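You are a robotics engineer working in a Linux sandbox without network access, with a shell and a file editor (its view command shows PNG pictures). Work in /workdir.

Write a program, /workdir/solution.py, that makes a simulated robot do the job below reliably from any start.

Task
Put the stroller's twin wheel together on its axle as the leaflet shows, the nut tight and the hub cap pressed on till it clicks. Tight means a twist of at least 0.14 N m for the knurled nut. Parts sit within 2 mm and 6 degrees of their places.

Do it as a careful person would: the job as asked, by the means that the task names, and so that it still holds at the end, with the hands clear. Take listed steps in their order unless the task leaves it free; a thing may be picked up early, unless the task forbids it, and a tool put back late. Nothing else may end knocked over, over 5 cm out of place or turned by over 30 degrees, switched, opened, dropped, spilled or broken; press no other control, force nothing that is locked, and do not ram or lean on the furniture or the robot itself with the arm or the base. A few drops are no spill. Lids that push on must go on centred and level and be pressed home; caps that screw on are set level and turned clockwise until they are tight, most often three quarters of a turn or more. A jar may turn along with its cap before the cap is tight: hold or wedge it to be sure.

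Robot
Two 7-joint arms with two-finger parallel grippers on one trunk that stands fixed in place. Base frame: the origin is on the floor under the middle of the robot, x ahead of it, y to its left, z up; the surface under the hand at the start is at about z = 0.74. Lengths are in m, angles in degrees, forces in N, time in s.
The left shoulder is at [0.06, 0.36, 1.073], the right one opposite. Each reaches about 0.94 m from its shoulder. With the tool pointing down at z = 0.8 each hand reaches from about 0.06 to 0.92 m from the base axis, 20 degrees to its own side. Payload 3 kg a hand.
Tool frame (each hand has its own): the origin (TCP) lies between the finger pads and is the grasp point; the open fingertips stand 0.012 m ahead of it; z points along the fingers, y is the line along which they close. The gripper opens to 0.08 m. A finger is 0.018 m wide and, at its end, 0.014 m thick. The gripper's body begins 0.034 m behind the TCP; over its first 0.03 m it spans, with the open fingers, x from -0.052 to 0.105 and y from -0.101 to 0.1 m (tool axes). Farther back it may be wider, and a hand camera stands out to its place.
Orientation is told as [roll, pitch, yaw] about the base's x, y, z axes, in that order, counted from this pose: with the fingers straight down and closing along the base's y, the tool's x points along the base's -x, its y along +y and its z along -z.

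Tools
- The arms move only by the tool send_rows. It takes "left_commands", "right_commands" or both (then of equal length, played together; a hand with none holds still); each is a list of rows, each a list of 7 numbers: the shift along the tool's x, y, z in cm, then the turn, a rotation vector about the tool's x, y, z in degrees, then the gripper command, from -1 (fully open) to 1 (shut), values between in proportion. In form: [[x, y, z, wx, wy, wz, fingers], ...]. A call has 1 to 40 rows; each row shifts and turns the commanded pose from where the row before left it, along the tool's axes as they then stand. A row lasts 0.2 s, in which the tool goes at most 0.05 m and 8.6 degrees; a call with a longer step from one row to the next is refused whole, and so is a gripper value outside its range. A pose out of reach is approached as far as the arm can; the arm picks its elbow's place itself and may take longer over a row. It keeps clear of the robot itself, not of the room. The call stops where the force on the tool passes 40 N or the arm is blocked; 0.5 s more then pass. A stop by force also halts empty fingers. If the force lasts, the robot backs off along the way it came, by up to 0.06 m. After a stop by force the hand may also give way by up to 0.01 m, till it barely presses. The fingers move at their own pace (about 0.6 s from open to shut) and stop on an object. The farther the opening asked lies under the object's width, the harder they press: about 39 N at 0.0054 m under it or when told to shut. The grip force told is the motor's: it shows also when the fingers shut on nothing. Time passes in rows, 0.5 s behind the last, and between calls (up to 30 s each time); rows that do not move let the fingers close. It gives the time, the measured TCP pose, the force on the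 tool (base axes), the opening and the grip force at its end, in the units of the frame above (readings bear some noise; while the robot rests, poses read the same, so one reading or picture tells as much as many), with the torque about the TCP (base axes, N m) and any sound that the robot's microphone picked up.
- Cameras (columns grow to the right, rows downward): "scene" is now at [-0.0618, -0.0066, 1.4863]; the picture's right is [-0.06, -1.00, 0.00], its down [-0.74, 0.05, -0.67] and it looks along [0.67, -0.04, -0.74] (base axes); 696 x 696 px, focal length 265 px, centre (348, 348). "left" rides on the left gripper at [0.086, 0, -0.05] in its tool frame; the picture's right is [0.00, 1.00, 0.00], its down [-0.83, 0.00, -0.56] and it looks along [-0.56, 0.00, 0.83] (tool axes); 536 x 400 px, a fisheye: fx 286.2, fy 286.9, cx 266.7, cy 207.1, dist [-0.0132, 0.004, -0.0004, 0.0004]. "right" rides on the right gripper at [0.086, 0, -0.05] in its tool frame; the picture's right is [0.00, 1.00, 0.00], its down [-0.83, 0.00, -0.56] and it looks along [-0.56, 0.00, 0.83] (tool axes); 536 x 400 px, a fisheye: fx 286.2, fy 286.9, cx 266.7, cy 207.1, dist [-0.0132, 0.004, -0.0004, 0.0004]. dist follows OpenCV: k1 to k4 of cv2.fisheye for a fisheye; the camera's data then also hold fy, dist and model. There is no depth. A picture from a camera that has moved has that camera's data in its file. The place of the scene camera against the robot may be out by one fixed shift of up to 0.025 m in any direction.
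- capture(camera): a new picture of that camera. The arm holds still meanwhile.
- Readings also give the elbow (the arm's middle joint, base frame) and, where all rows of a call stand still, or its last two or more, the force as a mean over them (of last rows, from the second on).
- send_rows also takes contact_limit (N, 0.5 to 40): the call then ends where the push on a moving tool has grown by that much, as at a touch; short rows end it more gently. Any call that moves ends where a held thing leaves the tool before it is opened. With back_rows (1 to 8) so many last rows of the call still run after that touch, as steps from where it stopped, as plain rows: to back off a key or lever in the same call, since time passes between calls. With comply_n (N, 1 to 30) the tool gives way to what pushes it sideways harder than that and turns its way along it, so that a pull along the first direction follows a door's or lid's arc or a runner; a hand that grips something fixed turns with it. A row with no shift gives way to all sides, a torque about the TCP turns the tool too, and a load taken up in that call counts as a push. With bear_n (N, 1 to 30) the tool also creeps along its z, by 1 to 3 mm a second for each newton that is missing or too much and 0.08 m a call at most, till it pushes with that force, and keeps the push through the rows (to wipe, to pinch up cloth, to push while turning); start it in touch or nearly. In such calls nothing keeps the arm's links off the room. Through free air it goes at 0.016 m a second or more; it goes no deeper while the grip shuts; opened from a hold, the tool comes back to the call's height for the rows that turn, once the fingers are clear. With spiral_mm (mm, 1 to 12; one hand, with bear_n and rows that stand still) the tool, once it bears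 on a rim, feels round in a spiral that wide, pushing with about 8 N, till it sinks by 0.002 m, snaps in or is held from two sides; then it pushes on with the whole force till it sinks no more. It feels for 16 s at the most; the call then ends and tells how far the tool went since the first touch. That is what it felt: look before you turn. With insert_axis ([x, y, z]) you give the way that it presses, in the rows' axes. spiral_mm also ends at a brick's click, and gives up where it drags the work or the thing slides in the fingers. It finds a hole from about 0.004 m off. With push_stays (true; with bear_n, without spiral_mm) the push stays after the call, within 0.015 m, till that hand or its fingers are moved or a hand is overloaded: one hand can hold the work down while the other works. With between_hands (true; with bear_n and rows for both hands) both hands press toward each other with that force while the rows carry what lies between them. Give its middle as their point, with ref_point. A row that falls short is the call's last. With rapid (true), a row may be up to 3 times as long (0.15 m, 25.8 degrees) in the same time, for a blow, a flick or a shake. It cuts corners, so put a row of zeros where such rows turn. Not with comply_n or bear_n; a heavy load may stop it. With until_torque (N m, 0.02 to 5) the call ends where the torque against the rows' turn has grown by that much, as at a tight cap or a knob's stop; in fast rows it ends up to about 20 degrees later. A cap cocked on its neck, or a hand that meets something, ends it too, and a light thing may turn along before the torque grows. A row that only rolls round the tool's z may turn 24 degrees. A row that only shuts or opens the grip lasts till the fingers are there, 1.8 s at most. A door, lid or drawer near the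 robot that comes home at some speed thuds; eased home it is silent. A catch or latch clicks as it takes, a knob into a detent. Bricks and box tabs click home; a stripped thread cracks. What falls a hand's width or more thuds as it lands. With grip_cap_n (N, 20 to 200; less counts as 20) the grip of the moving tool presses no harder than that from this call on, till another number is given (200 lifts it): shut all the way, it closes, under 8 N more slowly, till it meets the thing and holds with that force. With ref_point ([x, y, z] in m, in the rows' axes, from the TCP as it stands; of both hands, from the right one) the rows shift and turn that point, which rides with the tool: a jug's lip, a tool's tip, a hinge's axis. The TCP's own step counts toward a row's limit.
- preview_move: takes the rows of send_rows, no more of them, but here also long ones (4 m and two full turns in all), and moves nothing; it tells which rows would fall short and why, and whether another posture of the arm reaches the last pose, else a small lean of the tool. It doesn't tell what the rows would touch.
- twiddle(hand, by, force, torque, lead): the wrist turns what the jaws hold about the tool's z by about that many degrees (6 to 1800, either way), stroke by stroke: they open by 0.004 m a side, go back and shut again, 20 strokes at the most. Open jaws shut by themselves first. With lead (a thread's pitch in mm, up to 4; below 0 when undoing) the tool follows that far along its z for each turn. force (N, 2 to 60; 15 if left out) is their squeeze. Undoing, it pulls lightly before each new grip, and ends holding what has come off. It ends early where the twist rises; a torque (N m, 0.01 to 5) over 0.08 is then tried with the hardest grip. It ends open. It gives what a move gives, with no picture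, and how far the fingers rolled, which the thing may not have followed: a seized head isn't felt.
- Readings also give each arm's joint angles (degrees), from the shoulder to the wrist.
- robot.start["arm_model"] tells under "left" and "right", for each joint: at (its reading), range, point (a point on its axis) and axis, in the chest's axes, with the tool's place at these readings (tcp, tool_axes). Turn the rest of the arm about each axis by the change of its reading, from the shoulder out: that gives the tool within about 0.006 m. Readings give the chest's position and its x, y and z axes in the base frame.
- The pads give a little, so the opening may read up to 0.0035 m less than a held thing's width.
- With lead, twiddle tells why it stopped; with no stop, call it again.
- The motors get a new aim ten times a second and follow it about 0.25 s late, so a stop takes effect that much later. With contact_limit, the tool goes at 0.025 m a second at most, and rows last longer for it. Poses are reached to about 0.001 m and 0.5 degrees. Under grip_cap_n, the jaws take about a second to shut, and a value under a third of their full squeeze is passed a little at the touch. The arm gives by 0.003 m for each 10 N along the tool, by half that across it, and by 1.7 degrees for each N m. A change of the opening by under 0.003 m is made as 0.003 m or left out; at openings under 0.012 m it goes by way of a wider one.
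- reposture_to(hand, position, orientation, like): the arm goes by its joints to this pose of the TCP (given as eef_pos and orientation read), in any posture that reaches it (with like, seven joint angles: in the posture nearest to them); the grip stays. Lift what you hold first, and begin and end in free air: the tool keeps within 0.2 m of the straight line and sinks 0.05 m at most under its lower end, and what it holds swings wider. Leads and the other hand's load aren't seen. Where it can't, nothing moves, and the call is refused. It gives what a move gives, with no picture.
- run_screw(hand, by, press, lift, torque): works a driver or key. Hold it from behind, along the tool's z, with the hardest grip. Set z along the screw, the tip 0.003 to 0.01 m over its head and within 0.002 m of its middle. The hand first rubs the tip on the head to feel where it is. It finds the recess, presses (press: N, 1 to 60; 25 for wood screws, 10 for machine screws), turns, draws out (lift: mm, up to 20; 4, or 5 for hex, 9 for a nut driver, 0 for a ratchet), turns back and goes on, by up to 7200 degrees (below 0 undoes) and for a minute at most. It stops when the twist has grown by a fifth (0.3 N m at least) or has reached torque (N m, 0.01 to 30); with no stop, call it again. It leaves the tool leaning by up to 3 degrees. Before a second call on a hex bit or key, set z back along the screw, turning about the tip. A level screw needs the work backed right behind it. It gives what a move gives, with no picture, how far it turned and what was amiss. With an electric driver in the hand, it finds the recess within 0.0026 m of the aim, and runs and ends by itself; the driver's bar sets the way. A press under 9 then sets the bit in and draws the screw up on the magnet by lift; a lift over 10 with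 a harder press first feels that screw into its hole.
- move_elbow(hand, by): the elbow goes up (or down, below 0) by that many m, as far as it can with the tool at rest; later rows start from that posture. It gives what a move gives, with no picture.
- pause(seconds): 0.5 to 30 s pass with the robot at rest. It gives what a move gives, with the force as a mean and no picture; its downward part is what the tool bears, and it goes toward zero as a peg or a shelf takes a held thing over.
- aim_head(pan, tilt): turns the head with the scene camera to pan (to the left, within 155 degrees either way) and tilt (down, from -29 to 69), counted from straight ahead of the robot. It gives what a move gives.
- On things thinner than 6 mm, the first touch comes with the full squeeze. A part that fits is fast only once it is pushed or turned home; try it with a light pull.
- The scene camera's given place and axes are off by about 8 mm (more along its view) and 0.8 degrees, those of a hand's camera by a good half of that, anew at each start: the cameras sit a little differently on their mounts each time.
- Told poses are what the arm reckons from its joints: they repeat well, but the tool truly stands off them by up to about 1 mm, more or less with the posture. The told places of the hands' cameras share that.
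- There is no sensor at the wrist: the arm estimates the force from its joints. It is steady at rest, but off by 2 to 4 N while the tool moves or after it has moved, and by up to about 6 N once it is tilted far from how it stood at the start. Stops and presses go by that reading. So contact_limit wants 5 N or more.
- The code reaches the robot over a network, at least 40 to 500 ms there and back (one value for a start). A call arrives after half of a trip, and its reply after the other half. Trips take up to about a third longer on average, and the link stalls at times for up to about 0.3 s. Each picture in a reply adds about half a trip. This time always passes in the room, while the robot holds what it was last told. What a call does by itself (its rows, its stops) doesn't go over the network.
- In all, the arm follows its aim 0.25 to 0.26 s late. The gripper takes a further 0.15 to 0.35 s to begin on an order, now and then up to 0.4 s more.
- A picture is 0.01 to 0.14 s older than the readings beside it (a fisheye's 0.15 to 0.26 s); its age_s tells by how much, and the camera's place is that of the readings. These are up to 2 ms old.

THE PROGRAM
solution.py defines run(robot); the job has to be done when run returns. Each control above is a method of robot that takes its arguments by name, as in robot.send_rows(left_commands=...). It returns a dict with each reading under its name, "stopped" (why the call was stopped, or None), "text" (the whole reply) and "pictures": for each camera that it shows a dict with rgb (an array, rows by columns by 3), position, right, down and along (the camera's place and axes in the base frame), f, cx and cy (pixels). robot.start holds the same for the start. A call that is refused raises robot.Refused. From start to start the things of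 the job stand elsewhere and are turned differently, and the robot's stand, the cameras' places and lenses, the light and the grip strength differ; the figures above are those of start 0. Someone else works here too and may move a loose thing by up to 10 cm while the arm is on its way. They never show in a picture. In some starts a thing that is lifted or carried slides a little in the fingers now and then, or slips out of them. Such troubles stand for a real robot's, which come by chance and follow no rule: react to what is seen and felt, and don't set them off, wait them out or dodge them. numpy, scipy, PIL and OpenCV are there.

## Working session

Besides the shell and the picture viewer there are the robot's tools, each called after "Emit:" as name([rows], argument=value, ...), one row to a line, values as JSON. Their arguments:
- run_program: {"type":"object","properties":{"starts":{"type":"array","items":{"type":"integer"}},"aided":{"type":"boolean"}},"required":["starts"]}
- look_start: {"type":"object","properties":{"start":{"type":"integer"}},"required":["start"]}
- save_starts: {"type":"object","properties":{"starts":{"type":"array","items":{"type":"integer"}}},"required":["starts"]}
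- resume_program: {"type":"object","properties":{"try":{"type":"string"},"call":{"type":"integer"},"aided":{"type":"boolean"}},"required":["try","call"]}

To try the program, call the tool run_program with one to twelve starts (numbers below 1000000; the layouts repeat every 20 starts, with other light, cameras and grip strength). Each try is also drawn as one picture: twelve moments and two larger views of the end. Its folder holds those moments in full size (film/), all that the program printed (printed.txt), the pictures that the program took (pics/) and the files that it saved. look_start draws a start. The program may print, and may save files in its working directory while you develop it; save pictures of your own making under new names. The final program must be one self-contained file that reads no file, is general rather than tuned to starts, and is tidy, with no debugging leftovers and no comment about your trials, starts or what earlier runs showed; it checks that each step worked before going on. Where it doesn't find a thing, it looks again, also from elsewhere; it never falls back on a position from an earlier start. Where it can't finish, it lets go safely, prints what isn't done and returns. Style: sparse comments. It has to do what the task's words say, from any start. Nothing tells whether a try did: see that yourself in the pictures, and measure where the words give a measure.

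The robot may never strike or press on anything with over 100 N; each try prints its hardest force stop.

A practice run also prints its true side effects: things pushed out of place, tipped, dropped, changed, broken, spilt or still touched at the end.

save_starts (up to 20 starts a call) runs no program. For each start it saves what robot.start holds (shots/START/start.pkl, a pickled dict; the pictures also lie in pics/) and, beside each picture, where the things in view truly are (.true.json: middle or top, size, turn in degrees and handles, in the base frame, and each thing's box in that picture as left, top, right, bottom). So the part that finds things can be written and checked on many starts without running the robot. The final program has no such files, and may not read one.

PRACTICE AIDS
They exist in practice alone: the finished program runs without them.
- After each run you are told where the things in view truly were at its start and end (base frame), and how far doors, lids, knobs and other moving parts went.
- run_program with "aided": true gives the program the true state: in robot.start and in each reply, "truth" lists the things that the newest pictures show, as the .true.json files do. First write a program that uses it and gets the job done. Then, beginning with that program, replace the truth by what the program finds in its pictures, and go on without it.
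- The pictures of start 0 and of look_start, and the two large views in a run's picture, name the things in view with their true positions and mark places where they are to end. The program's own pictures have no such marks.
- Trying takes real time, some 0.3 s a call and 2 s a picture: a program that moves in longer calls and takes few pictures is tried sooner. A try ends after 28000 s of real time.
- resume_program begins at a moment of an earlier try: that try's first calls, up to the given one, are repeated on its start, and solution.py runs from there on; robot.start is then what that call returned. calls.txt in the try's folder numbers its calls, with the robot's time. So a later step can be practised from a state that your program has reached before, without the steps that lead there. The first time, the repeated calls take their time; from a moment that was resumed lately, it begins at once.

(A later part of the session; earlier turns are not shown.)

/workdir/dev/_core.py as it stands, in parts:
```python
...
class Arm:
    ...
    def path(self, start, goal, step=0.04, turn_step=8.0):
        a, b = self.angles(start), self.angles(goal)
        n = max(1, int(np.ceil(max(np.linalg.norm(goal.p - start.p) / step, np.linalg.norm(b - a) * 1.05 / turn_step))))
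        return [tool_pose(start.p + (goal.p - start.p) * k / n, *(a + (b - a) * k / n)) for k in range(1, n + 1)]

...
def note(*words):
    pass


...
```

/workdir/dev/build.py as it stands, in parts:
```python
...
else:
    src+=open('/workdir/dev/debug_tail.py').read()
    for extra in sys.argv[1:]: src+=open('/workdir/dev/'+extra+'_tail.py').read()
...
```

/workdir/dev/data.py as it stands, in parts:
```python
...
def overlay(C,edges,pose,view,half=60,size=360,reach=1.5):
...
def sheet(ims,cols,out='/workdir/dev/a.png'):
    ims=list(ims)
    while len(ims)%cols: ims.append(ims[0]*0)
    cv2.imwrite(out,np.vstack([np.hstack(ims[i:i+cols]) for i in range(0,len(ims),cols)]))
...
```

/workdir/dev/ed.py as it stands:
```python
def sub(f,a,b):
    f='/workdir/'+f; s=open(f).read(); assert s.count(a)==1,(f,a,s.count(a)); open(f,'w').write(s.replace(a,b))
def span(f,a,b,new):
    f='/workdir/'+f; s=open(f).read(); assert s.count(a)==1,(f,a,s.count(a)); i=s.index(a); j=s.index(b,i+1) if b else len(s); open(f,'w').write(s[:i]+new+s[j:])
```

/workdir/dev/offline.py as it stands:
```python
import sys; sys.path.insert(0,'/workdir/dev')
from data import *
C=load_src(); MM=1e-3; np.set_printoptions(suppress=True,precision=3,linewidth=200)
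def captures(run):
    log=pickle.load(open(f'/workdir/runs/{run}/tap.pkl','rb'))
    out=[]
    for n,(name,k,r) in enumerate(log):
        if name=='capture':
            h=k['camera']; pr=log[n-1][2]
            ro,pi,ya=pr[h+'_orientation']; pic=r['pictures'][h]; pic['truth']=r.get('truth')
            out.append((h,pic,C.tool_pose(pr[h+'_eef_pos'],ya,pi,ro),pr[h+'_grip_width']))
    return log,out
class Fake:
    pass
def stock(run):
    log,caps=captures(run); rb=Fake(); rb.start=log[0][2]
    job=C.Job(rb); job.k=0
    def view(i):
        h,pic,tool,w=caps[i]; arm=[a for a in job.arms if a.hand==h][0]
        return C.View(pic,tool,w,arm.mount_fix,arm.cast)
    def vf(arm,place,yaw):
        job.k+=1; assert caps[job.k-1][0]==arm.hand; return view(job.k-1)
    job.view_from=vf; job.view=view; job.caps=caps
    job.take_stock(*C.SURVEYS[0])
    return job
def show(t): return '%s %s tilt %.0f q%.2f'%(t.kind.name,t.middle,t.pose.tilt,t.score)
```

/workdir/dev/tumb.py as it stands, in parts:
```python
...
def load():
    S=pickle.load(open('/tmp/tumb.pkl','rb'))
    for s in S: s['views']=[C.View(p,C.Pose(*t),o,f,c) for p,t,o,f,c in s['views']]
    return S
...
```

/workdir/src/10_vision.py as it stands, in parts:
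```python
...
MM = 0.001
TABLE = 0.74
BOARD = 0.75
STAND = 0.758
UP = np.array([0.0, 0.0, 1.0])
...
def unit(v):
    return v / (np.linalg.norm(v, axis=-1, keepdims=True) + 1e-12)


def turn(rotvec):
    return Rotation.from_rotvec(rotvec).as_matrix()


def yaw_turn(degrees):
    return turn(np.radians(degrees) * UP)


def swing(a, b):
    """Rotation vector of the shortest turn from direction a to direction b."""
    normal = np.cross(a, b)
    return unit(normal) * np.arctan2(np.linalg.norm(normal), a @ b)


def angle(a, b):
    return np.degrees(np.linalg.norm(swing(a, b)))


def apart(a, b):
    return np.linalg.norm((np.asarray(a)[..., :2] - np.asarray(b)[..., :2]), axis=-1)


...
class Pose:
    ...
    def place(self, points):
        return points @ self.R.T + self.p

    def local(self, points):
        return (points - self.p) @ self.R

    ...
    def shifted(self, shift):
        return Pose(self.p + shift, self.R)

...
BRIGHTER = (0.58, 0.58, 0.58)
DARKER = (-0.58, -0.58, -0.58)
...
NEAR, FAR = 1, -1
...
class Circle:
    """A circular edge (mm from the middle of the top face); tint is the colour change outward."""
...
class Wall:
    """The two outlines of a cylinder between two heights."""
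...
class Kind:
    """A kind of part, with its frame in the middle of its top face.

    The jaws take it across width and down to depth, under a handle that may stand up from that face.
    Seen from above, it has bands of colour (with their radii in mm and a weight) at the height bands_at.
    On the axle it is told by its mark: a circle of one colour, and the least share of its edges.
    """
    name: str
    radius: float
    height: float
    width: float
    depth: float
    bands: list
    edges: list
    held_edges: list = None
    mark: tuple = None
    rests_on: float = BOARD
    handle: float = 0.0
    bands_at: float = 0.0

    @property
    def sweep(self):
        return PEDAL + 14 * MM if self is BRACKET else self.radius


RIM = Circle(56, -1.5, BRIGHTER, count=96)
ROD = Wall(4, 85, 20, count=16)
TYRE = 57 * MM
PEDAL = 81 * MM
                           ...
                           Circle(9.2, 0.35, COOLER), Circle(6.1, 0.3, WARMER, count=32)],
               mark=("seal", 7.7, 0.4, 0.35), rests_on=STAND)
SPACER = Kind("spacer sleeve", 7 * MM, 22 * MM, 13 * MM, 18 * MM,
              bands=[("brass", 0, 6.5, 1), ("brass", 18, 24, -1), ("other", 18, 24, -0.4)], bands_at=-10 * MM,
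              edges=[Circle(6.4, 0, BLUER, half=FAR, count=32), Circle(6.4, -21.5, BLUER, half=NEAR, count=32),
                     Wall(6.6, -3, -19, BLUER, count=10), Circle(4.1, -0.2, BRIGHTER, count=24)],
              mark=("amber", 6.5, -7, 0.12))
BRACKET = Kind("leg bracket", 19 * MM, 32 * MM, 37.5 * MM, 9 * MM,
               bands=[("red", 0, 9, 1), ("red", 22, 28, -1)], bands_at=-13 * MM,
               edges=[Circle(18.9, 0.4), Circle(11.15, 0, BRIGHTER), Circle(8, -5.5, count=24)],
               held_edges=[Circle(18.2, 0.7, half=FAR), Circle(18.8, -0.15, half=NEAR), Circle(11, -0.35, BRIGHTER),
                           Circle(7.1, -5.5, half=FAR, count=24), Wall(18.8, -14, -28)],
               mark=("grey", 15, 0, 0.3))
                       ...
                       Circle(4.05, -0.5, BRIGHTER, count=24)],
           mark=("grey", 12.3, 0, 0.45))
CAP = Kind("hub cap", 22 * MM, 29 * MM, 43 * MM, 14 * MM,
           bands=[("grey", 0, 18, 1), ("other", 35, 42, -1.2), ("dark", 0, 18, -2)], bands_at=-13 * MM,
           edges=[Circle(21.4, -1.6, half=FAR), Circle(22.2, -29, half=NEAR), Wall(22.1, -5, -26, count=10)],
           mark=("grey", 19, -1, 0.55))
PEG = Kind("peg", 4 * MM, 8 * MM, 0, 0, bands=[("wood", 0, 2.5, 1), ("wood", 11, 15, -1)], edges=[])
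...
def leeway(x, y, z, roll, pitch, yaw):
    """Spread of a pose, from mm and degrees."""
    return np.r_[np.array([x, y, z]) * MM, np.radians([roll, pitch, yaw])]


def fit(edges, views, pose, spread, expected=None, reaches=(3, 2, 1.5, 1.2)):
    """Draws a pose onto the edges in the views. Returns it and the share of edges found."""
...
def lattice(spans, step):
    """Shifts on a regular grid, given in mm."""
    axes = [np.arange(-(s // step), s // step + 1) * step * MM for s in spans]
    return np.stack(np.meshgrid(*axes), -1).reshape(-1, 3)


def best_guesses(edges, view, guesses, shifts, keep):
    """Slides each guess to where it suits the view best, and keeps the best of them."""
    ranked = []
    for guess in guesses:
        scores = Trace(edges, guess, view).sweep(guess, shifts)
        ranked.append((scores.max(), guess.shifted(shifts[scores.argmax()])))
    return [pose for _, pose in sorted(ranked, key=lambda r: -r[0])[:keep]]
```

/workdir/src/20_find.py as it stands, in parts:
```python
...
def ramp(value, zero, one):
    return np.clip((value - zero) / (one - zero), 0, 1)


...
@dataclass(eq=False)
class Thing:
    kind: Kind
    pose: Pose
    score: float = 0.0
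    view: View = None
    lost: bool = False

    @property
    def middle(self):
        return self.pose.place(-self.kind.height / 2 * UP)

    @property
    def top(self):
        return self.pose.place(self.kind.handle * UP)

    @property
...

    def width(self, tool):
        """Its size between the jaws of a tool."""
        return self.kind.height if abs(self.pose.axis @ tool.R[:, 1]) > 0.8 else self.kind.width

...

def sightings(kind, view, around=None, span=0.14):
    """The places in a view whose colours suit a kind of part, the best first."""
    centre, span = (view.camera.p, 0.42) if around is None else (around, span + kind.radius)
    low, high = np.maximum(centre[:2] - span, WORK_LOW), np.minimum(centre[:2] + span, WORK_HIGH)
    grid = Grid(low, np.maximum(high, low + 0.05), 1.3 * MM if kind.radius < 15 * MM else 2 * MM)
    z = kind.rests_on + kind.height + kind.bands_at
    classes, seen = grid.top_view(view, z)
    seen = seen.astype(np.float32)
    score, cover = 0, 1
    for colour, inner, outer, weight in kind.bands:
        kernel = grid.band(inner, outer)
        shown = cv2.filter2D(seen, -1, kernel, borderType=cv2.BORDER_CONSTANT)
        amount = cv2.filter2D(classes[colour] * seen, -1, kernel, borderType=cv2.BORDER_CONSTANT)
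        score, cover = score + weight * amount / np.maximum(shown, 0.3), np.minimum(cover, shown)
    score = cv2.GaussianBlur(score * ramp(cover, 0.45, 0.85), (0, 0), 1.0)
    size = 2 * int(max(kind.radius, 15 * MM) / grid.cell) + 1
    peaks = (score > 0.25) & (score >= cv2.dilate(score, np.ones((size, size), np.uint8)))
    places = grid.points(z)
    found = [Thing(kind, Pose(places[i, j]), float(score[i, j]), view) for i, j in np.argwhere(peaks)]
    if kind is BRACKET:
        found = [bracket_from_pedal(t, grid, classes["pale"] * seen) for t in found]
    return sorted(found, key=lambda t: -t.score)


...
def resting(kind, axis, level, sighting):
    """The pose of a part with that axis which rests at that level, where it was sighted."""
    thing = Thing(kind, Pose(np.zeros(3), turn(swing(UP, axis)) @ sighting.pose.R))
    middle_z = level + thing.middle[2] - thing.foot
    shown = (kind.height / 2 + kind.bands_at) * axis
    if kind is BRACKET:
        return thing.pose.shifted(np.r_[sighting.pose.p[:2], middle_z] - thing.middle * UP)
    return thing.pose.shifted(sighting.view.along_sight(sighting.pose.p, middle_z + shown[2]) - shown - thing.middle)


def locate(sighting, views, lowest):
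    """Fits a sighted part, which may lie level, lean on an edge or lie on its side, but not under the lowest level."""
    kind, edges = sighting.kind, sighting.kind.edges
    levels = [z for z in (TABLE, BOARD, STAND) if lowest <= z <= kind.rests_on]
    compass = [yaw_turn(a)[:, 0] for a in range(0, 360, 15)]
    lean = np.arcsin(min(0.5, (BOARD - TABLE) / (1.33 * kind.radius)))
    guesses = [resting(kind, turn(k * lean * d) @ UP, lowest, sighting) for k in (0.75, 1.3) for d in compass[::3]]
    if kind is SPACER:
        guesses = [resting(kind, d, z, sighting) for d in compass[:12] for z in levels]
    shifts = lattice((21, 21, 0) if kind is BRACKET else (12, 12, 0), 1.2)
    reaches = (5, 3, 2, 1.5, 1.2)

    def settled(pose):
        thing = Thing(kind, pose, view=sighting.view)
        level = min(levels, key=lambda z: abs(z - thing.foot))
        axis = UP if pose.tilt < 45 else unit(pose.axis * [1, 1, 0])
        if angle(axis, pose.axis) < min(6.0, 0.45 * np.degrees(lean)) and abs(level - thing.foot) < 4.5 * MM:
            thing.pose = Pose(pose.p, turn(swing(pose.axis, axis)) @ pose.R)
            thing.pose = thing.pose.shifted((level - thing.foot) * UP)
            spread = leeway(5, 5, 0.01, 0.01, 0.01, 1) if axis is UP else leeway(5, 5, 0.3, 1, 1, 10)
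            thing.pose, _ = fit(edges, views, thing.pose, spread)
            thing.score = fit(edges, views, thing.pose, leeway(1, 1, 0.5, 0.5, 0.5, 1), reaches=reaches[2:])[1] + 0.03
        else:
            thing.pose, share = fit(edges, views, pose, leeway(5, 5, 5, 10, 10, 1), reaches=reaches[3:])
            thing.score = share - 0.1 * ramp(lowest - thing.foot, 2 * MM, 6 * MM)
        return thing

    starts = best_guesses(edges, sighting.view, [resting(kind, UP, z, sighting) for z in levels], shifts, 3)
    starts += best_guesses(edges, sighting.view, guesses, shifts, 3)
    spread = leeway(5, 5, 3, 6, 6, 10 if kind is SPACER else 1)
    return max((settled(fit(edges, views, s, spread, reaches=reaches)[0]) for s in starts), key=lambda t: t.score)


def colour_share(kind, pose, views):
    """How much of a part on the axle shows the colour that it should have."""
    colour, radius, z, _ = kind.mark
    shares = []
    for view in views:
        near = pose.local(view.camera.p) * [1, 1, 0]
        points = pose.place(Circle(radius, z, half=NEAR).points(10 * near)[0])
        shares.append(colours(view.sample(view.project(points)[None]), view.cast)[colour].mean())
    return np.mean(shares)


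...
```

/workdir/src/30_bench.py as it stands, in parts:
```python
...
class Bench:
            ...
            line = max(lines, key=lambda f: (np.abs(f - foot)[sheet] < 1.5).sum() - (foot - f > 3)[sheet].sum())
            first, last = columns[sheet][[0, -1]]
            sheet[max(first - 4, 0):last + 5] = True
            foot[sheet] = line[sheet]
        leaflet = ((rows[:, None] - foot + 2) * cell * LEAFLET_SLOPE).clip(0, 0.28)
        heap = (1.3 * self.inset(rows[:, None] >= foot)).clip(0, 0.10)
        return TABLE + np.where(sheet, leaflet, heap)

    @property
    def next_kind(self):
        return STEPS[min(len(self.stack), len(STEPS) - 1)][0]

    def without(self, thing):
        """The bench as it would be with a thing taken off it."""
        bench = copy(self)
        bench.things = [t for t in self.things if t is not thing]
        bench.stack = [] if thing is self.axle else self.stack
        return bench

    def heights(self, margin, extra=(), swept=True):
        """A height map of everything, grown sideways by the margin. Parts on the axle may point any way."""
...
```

```bash
cd /workdir/dev; export OMP_NUM_THREADS=1; cp -r ../src /tmp/src_023; cat ed.py; cat > /tmp/e1.py <<'E'
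import sys; sys.path.insert(0,'/workdir/dev')
from ed import *
V='src/10_vision.py'; F='src/20_find.py'; B='src/30_bench.py'
sub(V,'''    Seen from above, it has bands of colour (with their radii in mm and a weight) at the height bands_at.
''','''    Seen from above, it has bands of colour (with their radii in mm and a weight) at the height bands_at.
    It shows other edges between the jaws, and others again if it can lie on its side.
''')
sub(V,'''    held_edges: list = None
''','''    held_edges: list = None
    lying_edges: list = None
''')
sub(V,'''RIM = Circle(56,''','''def flank(radius, top, bottom):
    """The edges round the part of a cylinder's wall that is in view."""
    return [Circle(radius, top, half=NEAR), Circle(radius, bottom, half=NEAR), Wall(radius, top - 1, bottom + 1, count=6)]


RIM = Circle(56,''')
sub(V,'''               mark=("seal", 7.7, 0.4, 0.35), rests_on=STAND)''','''               lying_edges=flank(10.8, -0.3, -6.7), mark=("seal", 7.7, 0.4, 0.35), rests_on=STAND)''')
sub(V,'''           mark=("grey", 12.3, 0, 0.45))''','''           lying_edges=flank(13.7, -0.2, -11.8), mark=("grey", 12.3, 0, 0.45))''')
sub(V,'''           mark=("grey", 19, -1, 0.55))''','''           lying_edges=flank(22, -0.5, -28.5), mark=("grey", 19, -1, 0.55))''')
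sub(V,'''              mark=("amber", 6.5, -7, 0.12))
''','''              mark=("amber", 6.5, -7, 0.12))
SPACER.lying_edges = SPACER.edges
''')
sub(F,'''    lost: bool = False
''','''    lost: bool = False
    inverted: bool = False
''')
sub(F,'''    def width(self, tool):''','''    @property
    def edges(self):
        return self.lying and self.kind.lying_edges or self.kind.edges

    def width(self, tool):''')
sub(F,'''    shown = (kind.height / 2 + kind.bands_at) * axis
''','''    shown = (kind.height / 2 + kind.bands_at) * axis[2] * axis
''')
span(F,'def locate(','def colour_share(','''def locate(sighting, views, lowest):
    """Fits a sighted part, which may lie level, lean on an edge or lie on its side, but not under the lowest level."""
    kind = sighting.kind
    levels = [z for z in (TABLE, BOARD, STAND) if lowest <= z <= kind.rests_on]
    compass = [yaw_turn(a)[:, 0] for a in range(0, 360, 15)]
    lean = np.arcsin(min(0.5, (BOARD - TABLE) / (1.33 * kind.radius)))
    shifts = lattice((21, 21, 0) if kind is BRACKET else (12, 12, 0), 1.2)
    reaches = (5, 3, 2, 1.5, 1.2)

    def settled(edges, start):
        spread = leeway(5, 5, 3, 6, 6, 10 if edges is kind.lying_edges else 1)
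        pose, _ = fit(edges, views, start, spread, reaches=reaches)
        thing = Thing(kind, pose, view=sighting.view)
        level = min(levels, key=lambda z: abs(z - thing.foot))
        axis = UP if pose.tilt < 45 else unit(pose.axis * [1, 1, 0])
        if angle(axis, pose.axis) < min(6.0, 0.45 * np.degrees(lean)) and abs(level - thing.foot) < 4.5 * MM:
            thing.pose = Pose(pose.p, turn(swing(pose.axis, axis)) @ pose.R)
            thing.pose = thing.pose.shifted((level - thing.foot) * UP)
            spread = leeway(5, 5, 0.01, 0.01, 0.01, 1) if axis is UP else leeway(5, 5, 0.3, 1, 1, 10)
            thing.pose, _ = fit(edges, views, thing.pose, spread)
            thing.score = fit(edges, views, thing.pose, leeway(1, 1, 0.5, 0.5, 0.5, 1), reaches=reaches[2:])[1] + 0.03
        else:
            thing.pose, share = fit(edges, views, pose, leeway(5, 5, 5, 10, 10, 1), reaches=reaches[3:])
            thing.score = share - 0.1 * ramp(lowest - thing.foot, 2 * MM, 6 * MM)
        thing.score -= 0.15 * (edges is not kind.edges)
        return thing

    ways = [(kind.edges, [(UP, z) for z in levels])]
    if kind is not SPACER:
        ways += [(kind.edges, [(turn(k * lean * d) @ UP, lowest) for k in (0.75, 1.3) for d in compass[::3]])]
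    if kind.lying_edges:
        ways += [(kind.lying_edges, product(compass[:12], levels))]
    found = []
    for edges, rests in ways:
        guesses = [resting(kind, axis, z, sighting) for axis, z in rests]
        found += [settled(edges, start) for start in best_guesses(edges, sighting.view, guesses, shifts, 3)]
    locate.all = found
    return max(found, key=lambda t: t.score)


''')
sub(F,'''def sightings(kind, view, around=None, span=0.14):
    """The places in a view whose colours suit a kind of part, the best first."""
''','''def sightings(kind, view, around=None, fallen=False, span=0.14):
    """The places in a view whose colours suit a kind of part (if fallen: whose size does), the best first."""
''')
sub(F,'''    score, cover = 0, 1
    for colour, inner, outer, weight in kind.bands:
''','''    score, cover, r = 0, 1, kind.radius / MM
    blob = [("other", 0, 0.55 * r, 0.5), ("other", 1.3 * r + 4, 1.3 * r + 10, -0.5)]
    for colour, inner, outer, weight in blob if fallen else kind.bands:
''')
E
python3 /tmp/e1.py; cat > t_fall2.py <<'E'
from tumb import *
import time
K={'cap':C.CAP,'nut':C.NUT,'bearing':C.BEARING,'sleeve':C.SPACER}
ims=[]
for s in load():
    if s['name'] not in K or s['name'] not in sys.argv[1:]: continue
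    k=K[s['name']]; c=np.array(s['t']['centre'])
    for vs in (s['views'][:2],s['views'][2:]):
        t0=time.time()
        f=[x for v in vs for fl in (0,1) for x in C.sightings(k,v,c,fl) if C.apart(x.pose.p,c)<0.025]
        f=max(f,key=lambda x:x.score)
        t=C.locate(f,vs,C.TABLE if s['t']['foot_top_z'][0]<0.7405 else C.BOARD)
        up=max(x.score for x in C.locate.all if not x.lying); ly=max([x.score for x in C.locate.all if x.lying]+[0])
        print(s['run'][4:].ljust(8),s['name'].ljust(8),'%3d'%s['t']['tilt'],'sight %.2f'%f.score,'err',np.round((t.middle-c)/MM,1),'tilt %.0f az %.0f up %.2f ly %.2f'%(t.pose.tilt,np.degrees(np.arctan2(t.pose.axis[1],t.pose.axis[0]))%180,up,ly),'%.1fs'%(time.time()-t0))
        if s['t']['tilt']==90 and k is not C.SPACER: ims+= [overlay(C,t.edges,t.pose,v,55 if k is C.CAP else 35,220) for v in vs]
sheet(ims,8,'/tmp/a.png')
E
python3 t_fall2.py cap nut bearing sleeve
```

```text
def sub(f,a,b):
    f='/workdir/'+f; s=open(f).read(); assert s.count(a)==1,(f,a,s.count(a)); open(f,'w').write(s.replace(a,b))
def span(f,a,b,new):
    f='/workdir/'+f; s=open(f).read(); assert s.count(a)==1,(f,a,s.count(a)); i=s.index(a); j=s.index(b,i+1) if b else len(s); open(f,'w').write(s[:i]+new+s[j:])
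start0   cap      180 sight 0.91 err [-0.5  0.7  4.9] tilt 2 az 7 up 0.90 ly 0.19 0.4s
start0   cap      180 sight 0.99 err [-0.7  0.7  4.8] tilt 1 az 89 up 0.90 ly 0.12 0.3s
start0   nut        0 sight 0.85 err [-0.1  0.  -0. ] tilt 0 az 172 up 0.92 ly 0.19 0.5s
start0   nut        0 sight 0.85 err [ 0.1 -0.1 -0. ] tilt 0 az 49 up 0.88 ly 0.22 0.4s
start0   bearing  180 sight 1.03 err [-0.2  0.1  0.5] tilt 0 az 133 up 0.98 ly 0.33 0.5s
start0   bearing  180 sight 0.89 err [-0.2  0.2  0.5] tilt 0 az 104 up 0.96 ly 0.38 0.5s
start0   bearing    0 sight 0.98 err [-0.5  0.2  0.5] tilt 0 az 139 up 0.97 ly 0.39 0.4s
start0   bearing    0 sight 0.85 err [-0.7  0.1  0.5] tilt 0 az 104 up 0.97 ly 0.38 0.5s
start0   sleeve    90 sight 0.85 err [-0.4  0.   0.9] tilt 90 az 89 up 0.16 ly 0.62 0.2s
start0   sleeve    90 sight 0.84 err [-0.5  0.1  0.8] tilt 89 az 89 up 0.29 ly 0.76 0.3s
start4   cap       90 sight 0.99 err [0.7 0.1 0.1] tilt 90 az 64 up 0.41 ly 0.64 0.4s
start4   cap       90 sight 1.00 err [0.6 0.1 0.1] tilt 90 az 64 up 0.39 ly 0.68 0.4s
start4   nut      180 sight 0.85 err [-0.1 -0.1  0. ] tilt 0 az 157 up 0.96 ly 0.28 0.5s
start4   nut      180 sight 0.85 err [ 0.2 -0.4 -0. ] tilt 0 az 103 up 0.95 ly 0.25 0.5s
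start4   bearing  180 sight 1.00 err [0.7 0.5 0.5] tilt 0 az 150 up 0.96 ly 0.41 0.5s
start4   bearing  180 sight 0.86 err [0.6 0.5 0.5] tilt 0 az 99 up 0.94 ly 0.38 0.5s
start4   bearing    0 sight 1.05 err [0.9 0.8 0.5] tilt 0 az 150 up 0.97 ly 0.42 0.5s
start4   bearing    0 sight 0.93 err [0.7 0.8 0.5] tilt 0 az 121 up 0.94 ly 0.43 0.5s
start4   sleeve    90 sight 0.91 err [1.1 1.2 2.1] tilt 81 az 33 up 0.35 ly 0.69 0.3s
start4   sleeve    90 sight 0.91 err [0.9 0.8 0.9] tilt 90 az 31 up 0.29 ly 0.66 0.3s
start7   nut        0 sight 0.87 err [-0.1 -0.2  0. ] tilt 0 az 11 up 0.96 ly 0.15 0.4s
start7   nut        0 sight 0.87 err [ 0.  -0.2  0. ] tilt 0 az 82 up 0.98 ly 0.18 0.4s
start7   bearing   90 sight 0.50 err [-0.1  0.1 -0. ] tilt 90 az 102 up 0.28 ly 0.68 0.5s
start7   bearing   90 sight 0.49 err [ 0.1  0.2 -0.1] tilt 90 az 103 up 0.25 ly 0.78 0.5s
start7   bearing  180 sight 1.00 err [0.7 0.4 0.5] tilt 0 az 79 up 0.97 ly 0.35 0.5s
start7   bearing  180 sight 0.87 err [0.5 0.4 0.5] tilt 0 az 96 up 0.95 ly 0.36 0.4s
start7   sleeve    90 sight 0.91 err [ 0.9  0.1 -0.2] tilt 80 az 23 up 0.36 ly 0.50 0.3s
start7   sleeve    90 sight 0.90 err [0.9 0.6 0.8] tilt 89 az 20 up 0.29 ly 0.65 0.3s
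start11  cap      180 sight 0.98 err [1.9 0.5 4.4] tilt 1 az 24 up 0.89 ly 0.22 0.4s
start11  cap      180 sight 0.99 err [3.3 2.8 4.3] tilt 21 az 59 up 0.73 ly 0.15 0.4s
start11  nut       90 sight 0.46 err [1.4 0.6 0.9] tilt 90 az 77 up 0.32 ly 0.64 0.5s
start11  nut       90 sight 0.46 err [0.8 1.  1.1] tilt 90 az 78 up 0.40 ly 0.65 0.5s
start11  bearing    0 sight 1.03 err [ 0.6 -0.5  0.5] tilt 0 az 157 up 0.98 ly 0.34 0.5s
start11  bearing    0 sight 0.92 err [ 0.3 -0.6  0.5] tilt 0 az 108 up 0.97 ly 0.38 0.5s
start11  bearing    0 sight 1.04 err [-0.4 -0.5  0.5] tilt 0 az 118 up 1.00 ly 0.31 0.5s
start11  bearing    0 sight 0.87 err [-0.4 -0.4  0.5] tilt 0 az 97 up 0.98 ly 0.38 0.5s
start11  sleeve    90 sight 0.93 err [-0.2 -0.2  0.9] tilt 90 az 74 up 0.32 ly 0.62 0.3s
start11  sleeve    90 sight 0.91 err [-0.2 -0.6  0.6] tilt 89 az 74 up 0.29 ly 0.73 0.3s
start12  cap      180 sight 0.98 err [ 0.2 -0.4  4.8] tilt 1 az 26 up 0.89 ly 0.20 0.4s
start12  cap      180 sight 0.97 err [ 1.1 -0.4  4.7] tilt 10 az 165 up 0.65 ly 0.15 0.4s
start12  nut       90 sight 0.46 err [1.7 0.2 0.7] tilt 89 az 84 up 0.32 ly 0.70 0.5s
start12  nut       90 sight 0.47 err [-4.3  1.1  1. ] tilt 90 az 78 up 0.44 ly 0.47 0.5s
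start12  bearing    0 sight 1.03 err [0.8 0.7 0.5] tilt 0 az 115 up 0.96 ly 0.35 0.5s
start12  bearing    0 sight 0.97 err [0.9 0.6 0.5] tilt 0 az 105 up 0.93 ly 0.38 0.5s
start12  bearing  180 sight 0.96 err [1.2 0.9 0.5] tilt 0 az 143 up 0.94 ly 0.41 0.5s
start12  bearing  180 sight 0.97 err [0.8 0.9 0.5] tilt 0 az 120 up 0.95 ly 0.33 0.5s
start12  sleeve    90 sight 0.91 err [0.9 0.8 0.9] tilt 90 az 78 up 0.22 ly 0.63 0.3s
start12  sleeve    90 sight 0.92 err [0.8 0.8 0.8] tilt 89 az 78 up 0.30 ly 0.82 0.3s
start13  cap       90 sight 0.98 err [ 0.4 -0.5  0.1] tilt 90 az 82 up 0.45 ly 0.60 0.4s
start13  cap       90 sight 0.95 err [ 0.3 -1.1  0.1] tilt 91 az 81 up 0.37 ly 0.59 0.4s
start13  nut        0 sight 0.87 err [ 0.5  1.2 -0. ] tilt 0 az 64 up 0.97 ly 0.15 0.5s
start13  nut        0 sight 0.88 err [ 0.8  1.1 -0. ] tilt 0 az 70 up 0.97 ly 0.19 0.4s
start13  bearing    0 sight 1.05 err [-0.6  0.4  0.5] tilt 0 az 120 up 0.97 ly 0.34 0.5s
start13  bearing    0 sight 0.91 err [-0.4  0.4  0.5] tilt 0 az 110 up 0.98 ly 0.39 0.5s
start13  bearing    0 sight 1.02 err [-0.4 -0.3  0.5] tilt 0 az 131 up 1.01 ly 0.41 0.5s
start13  bearing    0 sight 0.84 err [-0.4 -0.3  0.5] tilt 0 az 95 up 0.99 ly 0.42 0.5s
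start13  sleeve    90 sight 0.91 err [ 0.1 -0.3  0.8] tilt 89 az 105 up 0.34 ly 0.73 0.3s
start13  sleeve    90 sight 0.90 err [ 0.4 -0.3  0.8] tilt 89 az 105 up 0.28 ly 0.77 0.3s
start17  cap      180 sight 0.97 err [0.2 0.8 4.1] tilt 6 az 91 up 0.76 ly 0.24 0.4s
start17  cap      180 sight 0.96 err [1.3 0.8 4. ] tilt 11 az 34 up 0.69 ly 0.19 0.4s
start17  nut       90 sight 0.46 err [ 1.6 -0.4  0.6] tilt 90 az 72 up 0.40 ly 0.67 0.5s
start17  nut       90 sight 0.47 err [ 1.1 -0.6  1. ] tilt 90 az 73 up 0.43 ly 0.66 0.5s
start17  bearing  180 sight 0.99 err [-0.5  0.9  0.5] tilt 0 az 73 up 1.01 ly 0.40 0.5s
start17  bearing  180 sight 0.86 err [-0.4  0.9  0.5] tilt 0 az 76 up 1.00 ly 0.42 0.5s
start17  bearing    0 sight 1.05 err [-0.6  0.6  0.5] tilt 0 az 79 up 0.99 ly 0.38 0.5s
start17  bearing    0 sight 0.90 err [-0.5  0.4  0.5] tilt 0 az 112 up 1.00 ly 0.41 0.5s
start2   cap       90 sight 0.98 err [-0.   0.2 -0.3] tilt 90 az 71 up 0.40 ly 0.59 0.4s
start2   cap       90 sight 0.99 err [-0.6 -0.5  0.2] tilt 91 az 70 up 0.36 ly 0.57 0.4s
start2   bearing   90 sight 0.47 err [-0.3 -0.2 -0.2] tilt 90 az 82 up 0.22 ly 0.66 0.5s
start2   bearing   90 sight 0.48 err [-0.1 -0.4  0. ] tilt 90 az 83 up 0.17 ly 0.68 0.5s
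start2   bearing    0 sight 1.00 err [ 0.2 -0.8  0.5] tilt 0 az 158 up 0.99 ly 0.35 0.5s
start2   bearing    0 sight 0.87 err [ 0.4 -0.6  0.5] tilt 0 az 125 up 0.98 ly 0.41 0.5s
```

View /tmp/a.png

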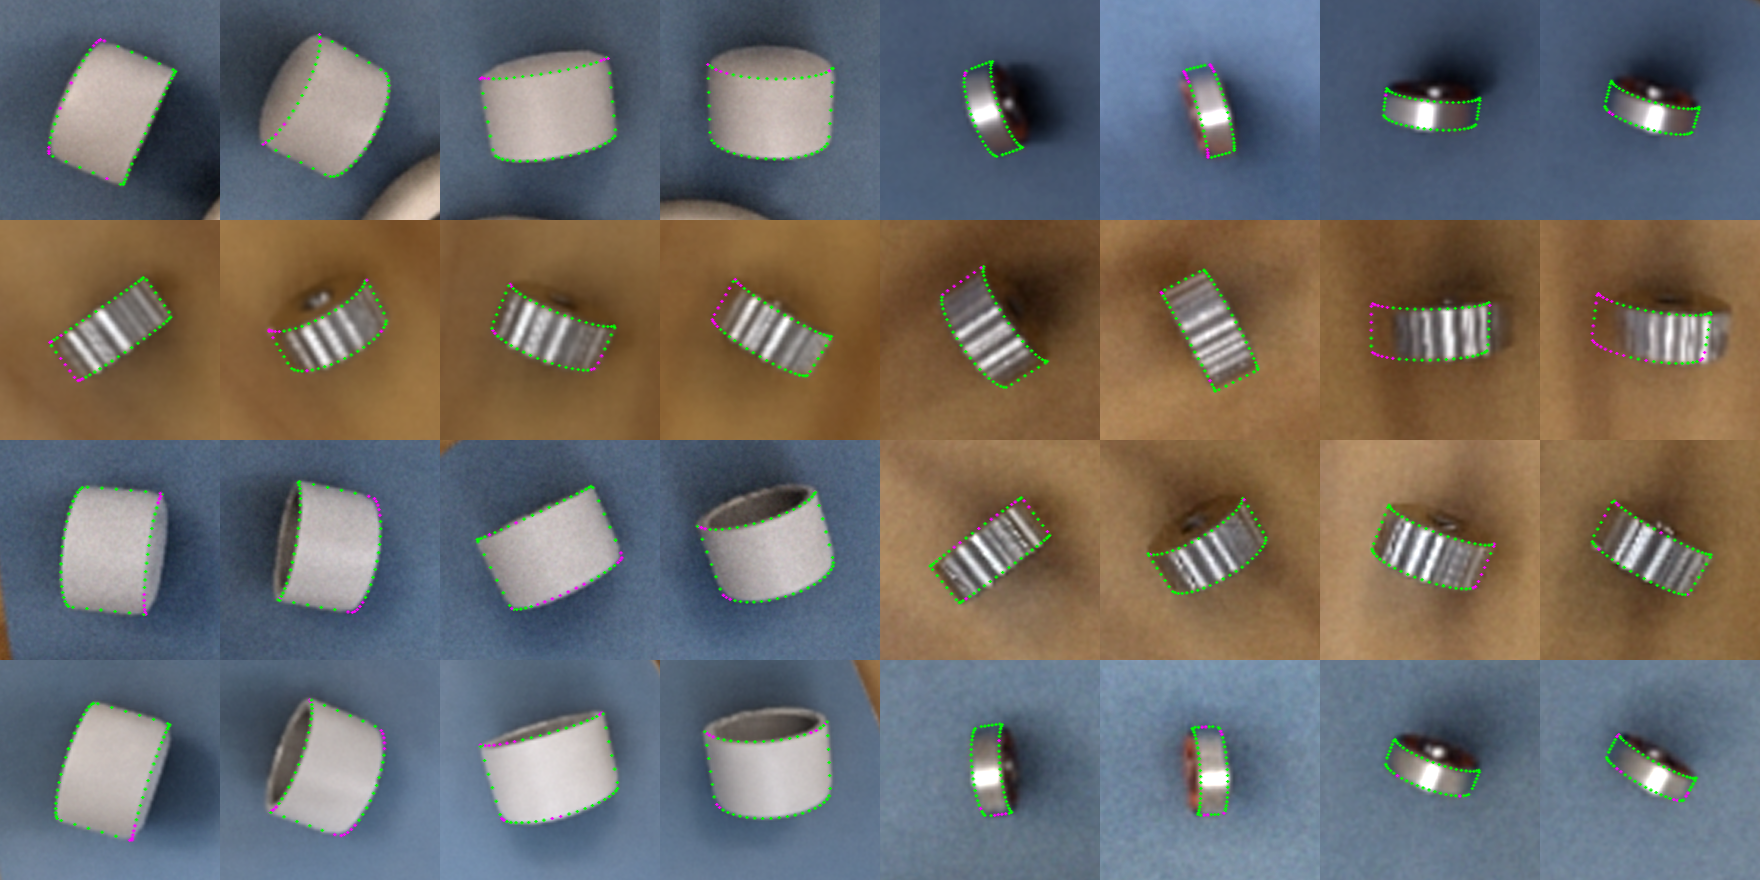

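```bash
cd /workdir/dev; export OMP_NUM_THREADS=1; cat > t_mouth.py <<'E'
from tumb import *
ims=[]
for s in load():
    if s['name']!='cap' or s['t']['tilt']!=180: continue
    c=np.array(s['t']['centre']); best=[]
    p0=C.Pose(np.r_[c[:2],0.779])
    for ro in (21.5,22,22.5):
      for ri in (17.5,18,18.5):
        E=[C.Circle(ro,0,C.DARKER),C.Circle(ri,0,C.BRIGHTER)]
        p,q=C.fit(E,s['views'],p0,C.leeway(3,3,.01,.01,.01,1))
        best.append((round(q,2),ro,ri))
    print(sorted(best)[-3:])
    for rb,zb in ((21,-28),(21.4,-27.4),(22,-27),(20,-29)):
        print('  ',rb,zb,'%.2f'%C.fit([C.Circle(rb,zb,half=C.NEAR)],s['views'],p,C.leeway(.01,.01,.01,.01,.01,1),reaches=(1.5,))[1],end='')
    print()
    E=[C.Circle(22,0,C.DARKER),C.Circle(18,0,C.BRIGHTER),C.Circle(21.4,-27.4,half=C.NEAR)]
    ims+=[overlay(C,E,p,v,45,300) for v in s['views']]
sheet(ims[:12],6,'/tmp/a.png')
E
python3 t_mouth.py
```

```text
[(np.float64(0.7), 22, 18.5), (np.float64(0.75), 22.5, 18), (np.float64(0.83), 22.5, 18.5)]
   21 -28 0.80   21.4 -27.4 0.87   22 -27 0.53   20 -29 0.18
[(np.float64(0.71), 22, 18.5), (np.float64(0.76), 22.5, 18), (np.float64(0.8), 22.5, 18.5)]
   21 -28 0.81   21.4 -27.4 0.91   22 -27 0.57   20 -29 0.12
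[(np.float64(0.69), 22, 18.5), (np.float64(0.76), 22.5, 18), (np.float64(0.82), 22.5, 18.5)]
   21 -28 0.79   21.4 -27.4 0.87   22 -27 0.55   20 -29 0.20
[(np.float64(0.73), 22, 18.5), (np.float64(0.74), 22.5, 18), (np.float64(0.76), 22.5, 18.5)]
   21 -28 0.80   21.4 -27.4 0.94   22 -27 0.61   20 -29 0.18
```

View /tmp/a.png

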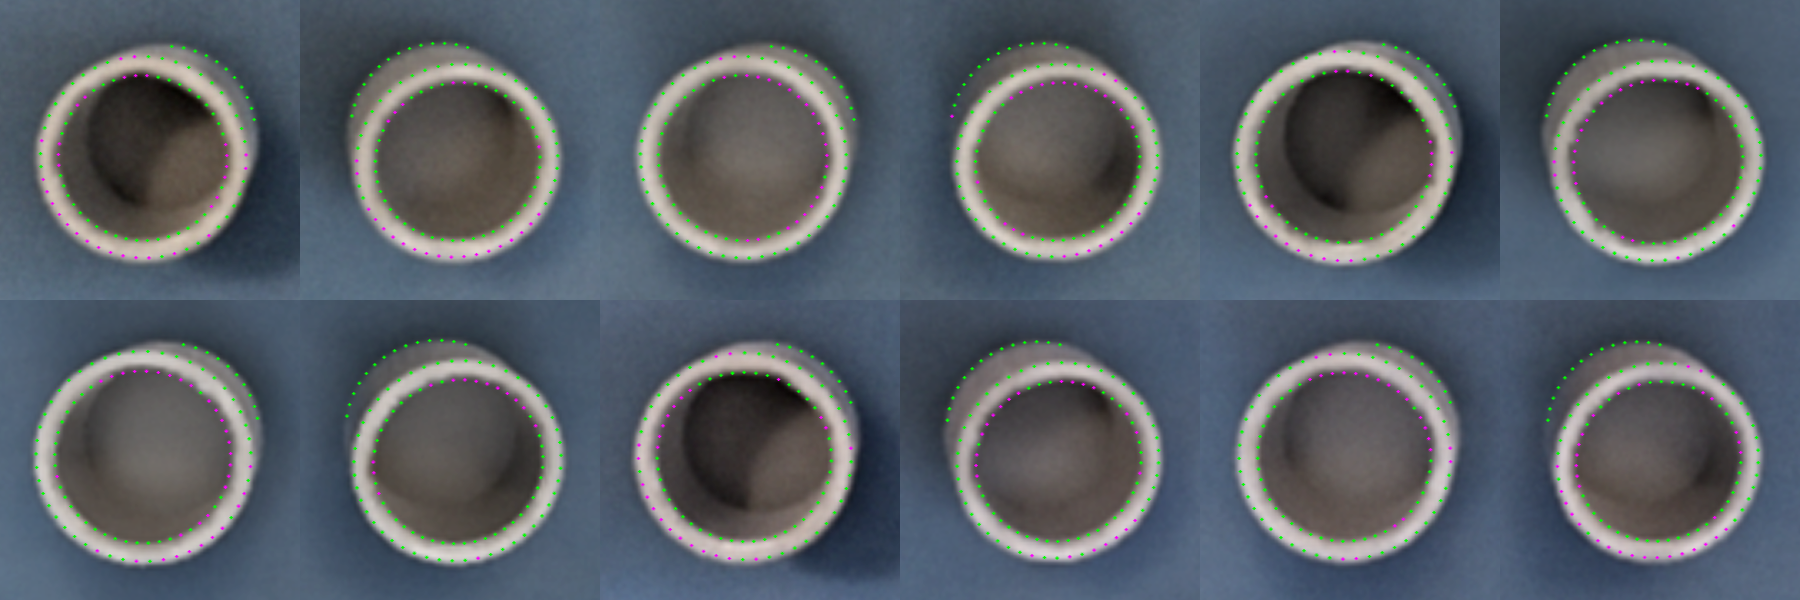

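```bash
cd /workdir/dev; export OMP_NUM_THREADS=1; cat > /tmp/e2.py <<'E'
import sys; sys.path.insert(0,'/workdir/dev')
from ed import *
V='src/10_vision.py'; F='src/20_find.py'; B='src/30_bench.py'
sub(V,'''TYRE = 57''','''MOUTH = [Circle(18.6, 0, BRIGHTER), Circle(22.5, 0, DARKER), Circle(21.4, -27.4, half=NEAR)]
TYRE = 57''')
sub(F,'''class Thing:
    kind: Kind''','''class Thing:
    """A part at a pose. An inverted one is the cap with its mouth where the pose has its top."""
    kind: Kind''')
sub(F,'''        return self.lying and self.kind.lying_edges or self.kind.edges
''','''        if self.lying and self.kind.lying_edges:
            return self.kind.lying_edges
        return MOUTH if self.inverted else self.kind.edges

    @property
    def other_end(self):
        return Pose(self.pose.place(-self.kind.height * UP), self.pose.R * [1, -1, -1])
''')
sub(F,'''        thing = Thing(kind, pose, view=sighting.view)
        level = min(''','''        thing = Thing(kind, pose, view=sighting.view, inverted=edges is MOUTH)
        level = min(''')
sub(F,'''    if kind.lying_edges:
        ways += [(kind.lying''','''    if kind is CAP:
        ways += [(MOUTH, rests) for _, rests in ways]
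    if kind.lying_edges:
        ways += [(kind.lying''')
sub(F,'''    return max(found, key=lambda t: t.score)

''','''    return max(found, key=lambda t: (t.inverted and t.score > 0.55, t.score))


def mouth_on_top(cap, views):
    """Whether the end at the top of a lying cap's pose is the open one, or None if no view faces an end."""
    facing, end, view = max(((unit(end.local(view.camera.p))[2], end, view)
                             for end in (cap.pose, cap.other_end) for view in views), key=lambda f: f[0])
    share = fit(MOUTH[:1], [view], end, leeway(1, 1, 1, 2, 2, 2))[1]
    note("mouth", "facing %.2f share %.2f" % (facing, share), end is cap.pose)
    return (share > 0.55) == (end is cap.pose) if facing > 0.33 else None

''')
E
python3 /tmp/e2.py; sed -i 's/up=max(x.score for x in C.locate.all if not x.lying);/up=max(x.score for x in C.locate.all if not x.lying and not x.inverted); inv=max([x.score for x in C.locate.all if x.inverted]+[0]);/; s/%.1fs.%(time.time()-t0))/inv %.2f %d'"'"'%(inv,t.inverted))\n        if t.lying and k is C.CAP:\n            C.note=print; [C.mouth_on_top(t,[v]) for v in vs]/' t_fall2.py; python3 t_fall2.py cap
```

```text
start0   cap      180 sight 0.91 err [-0.4  0.7 -0.5] tilt 0 az 149 up 0.90 ly 0.19 inv 0.70 1
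start0   cap      180 sight 0.99 err [-0.7  0.8 -0.5] tilt 0 az 151 up 0.90 ly 0.12 inv 0.74 1
start4   cap       90 sight 0.99 err [0.7 0.1 0.1] tilt 90 az 64 up 0.41 ly 0.64 inv 0.01 0
mouth facing 0.01 share 0.00 True
mouth facing 0.24 share 0.27 False
start4   cap       90 sight 1.00 err [0.6 0.1 0.1] tilt 90 az 64 up 0.39 ly 0.68 inv 0.03 0
mouth facing 0.14 share 0.35 False
mouth facing 0.26 share 0.31 False
start11  cap      180 sight 0.98 err [ 1.9  0.5 -0.5] tilt 0 az 134 up 0.89 ly 0.22 inv 0.72 1
start11  cap      180 sight 0.99 err [ 1.6  0.7 -0.5] tilt 0 az 7 up 0.73 ly 0.15 inv 0.72 1
start12  cap      180 sight 0.98 err [ 0.2 -0.3 -0.5] tilt 0 az 115 up 0.89 ly 0.20 inv 0.68 1
start12  cap      180 sight 0.97 err [ 0.1 -0.2 -0.5] tilt 0 az 170 up 0.65 ly 0.15 inv 0.72 1
start13  cap       90 sight 0.98 err [ 0.4 -0.5  0.1] tilt 90 az 82 up 0.45 ly 0.60 inv 0.07 0
mouth facing 0.10 share 0.00 True
mouth facing 0.15 share 0.93 False
start13  cap       90 sight 0.95 err [ 0.3 -1.1  0.1] tilt 91 az 81 up 0.37 ly 0.59 inv 0.04 0
mouth facing 0.05 share 0.00 False
mouth facing 0.27 share 0.94 False
start17  cap      180 sight 0.97 err [ 0.3  0.1 -0.5] tilt 0 az 132 up 0.76 ly 0.24 inv 0.68 1
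start17  cap      180 sight 0.96 err [ 0.3  0.1 -0.5] tilt 0 az 35 up 0.69 ly 0.19 inv 0.73 1
start2   cap       90 sight 0.98 err [-0.   0.2 -0.3] tilt 90 az 71 up 0.40 ly 0.59 inv 0.01 0
mouth facing 0.05 share 0.00 True
mouth facing 0.20 share 0.95 False
start2   cap       90 sight 0.99 err [-0.6 -0.5  0.2] tilt 91 az 70 up 0.36 ly 0.57 inv 0.04 0
mouth facing 0.14 share 0.36 False
mouth facing 0.29 share 0.55 False
```

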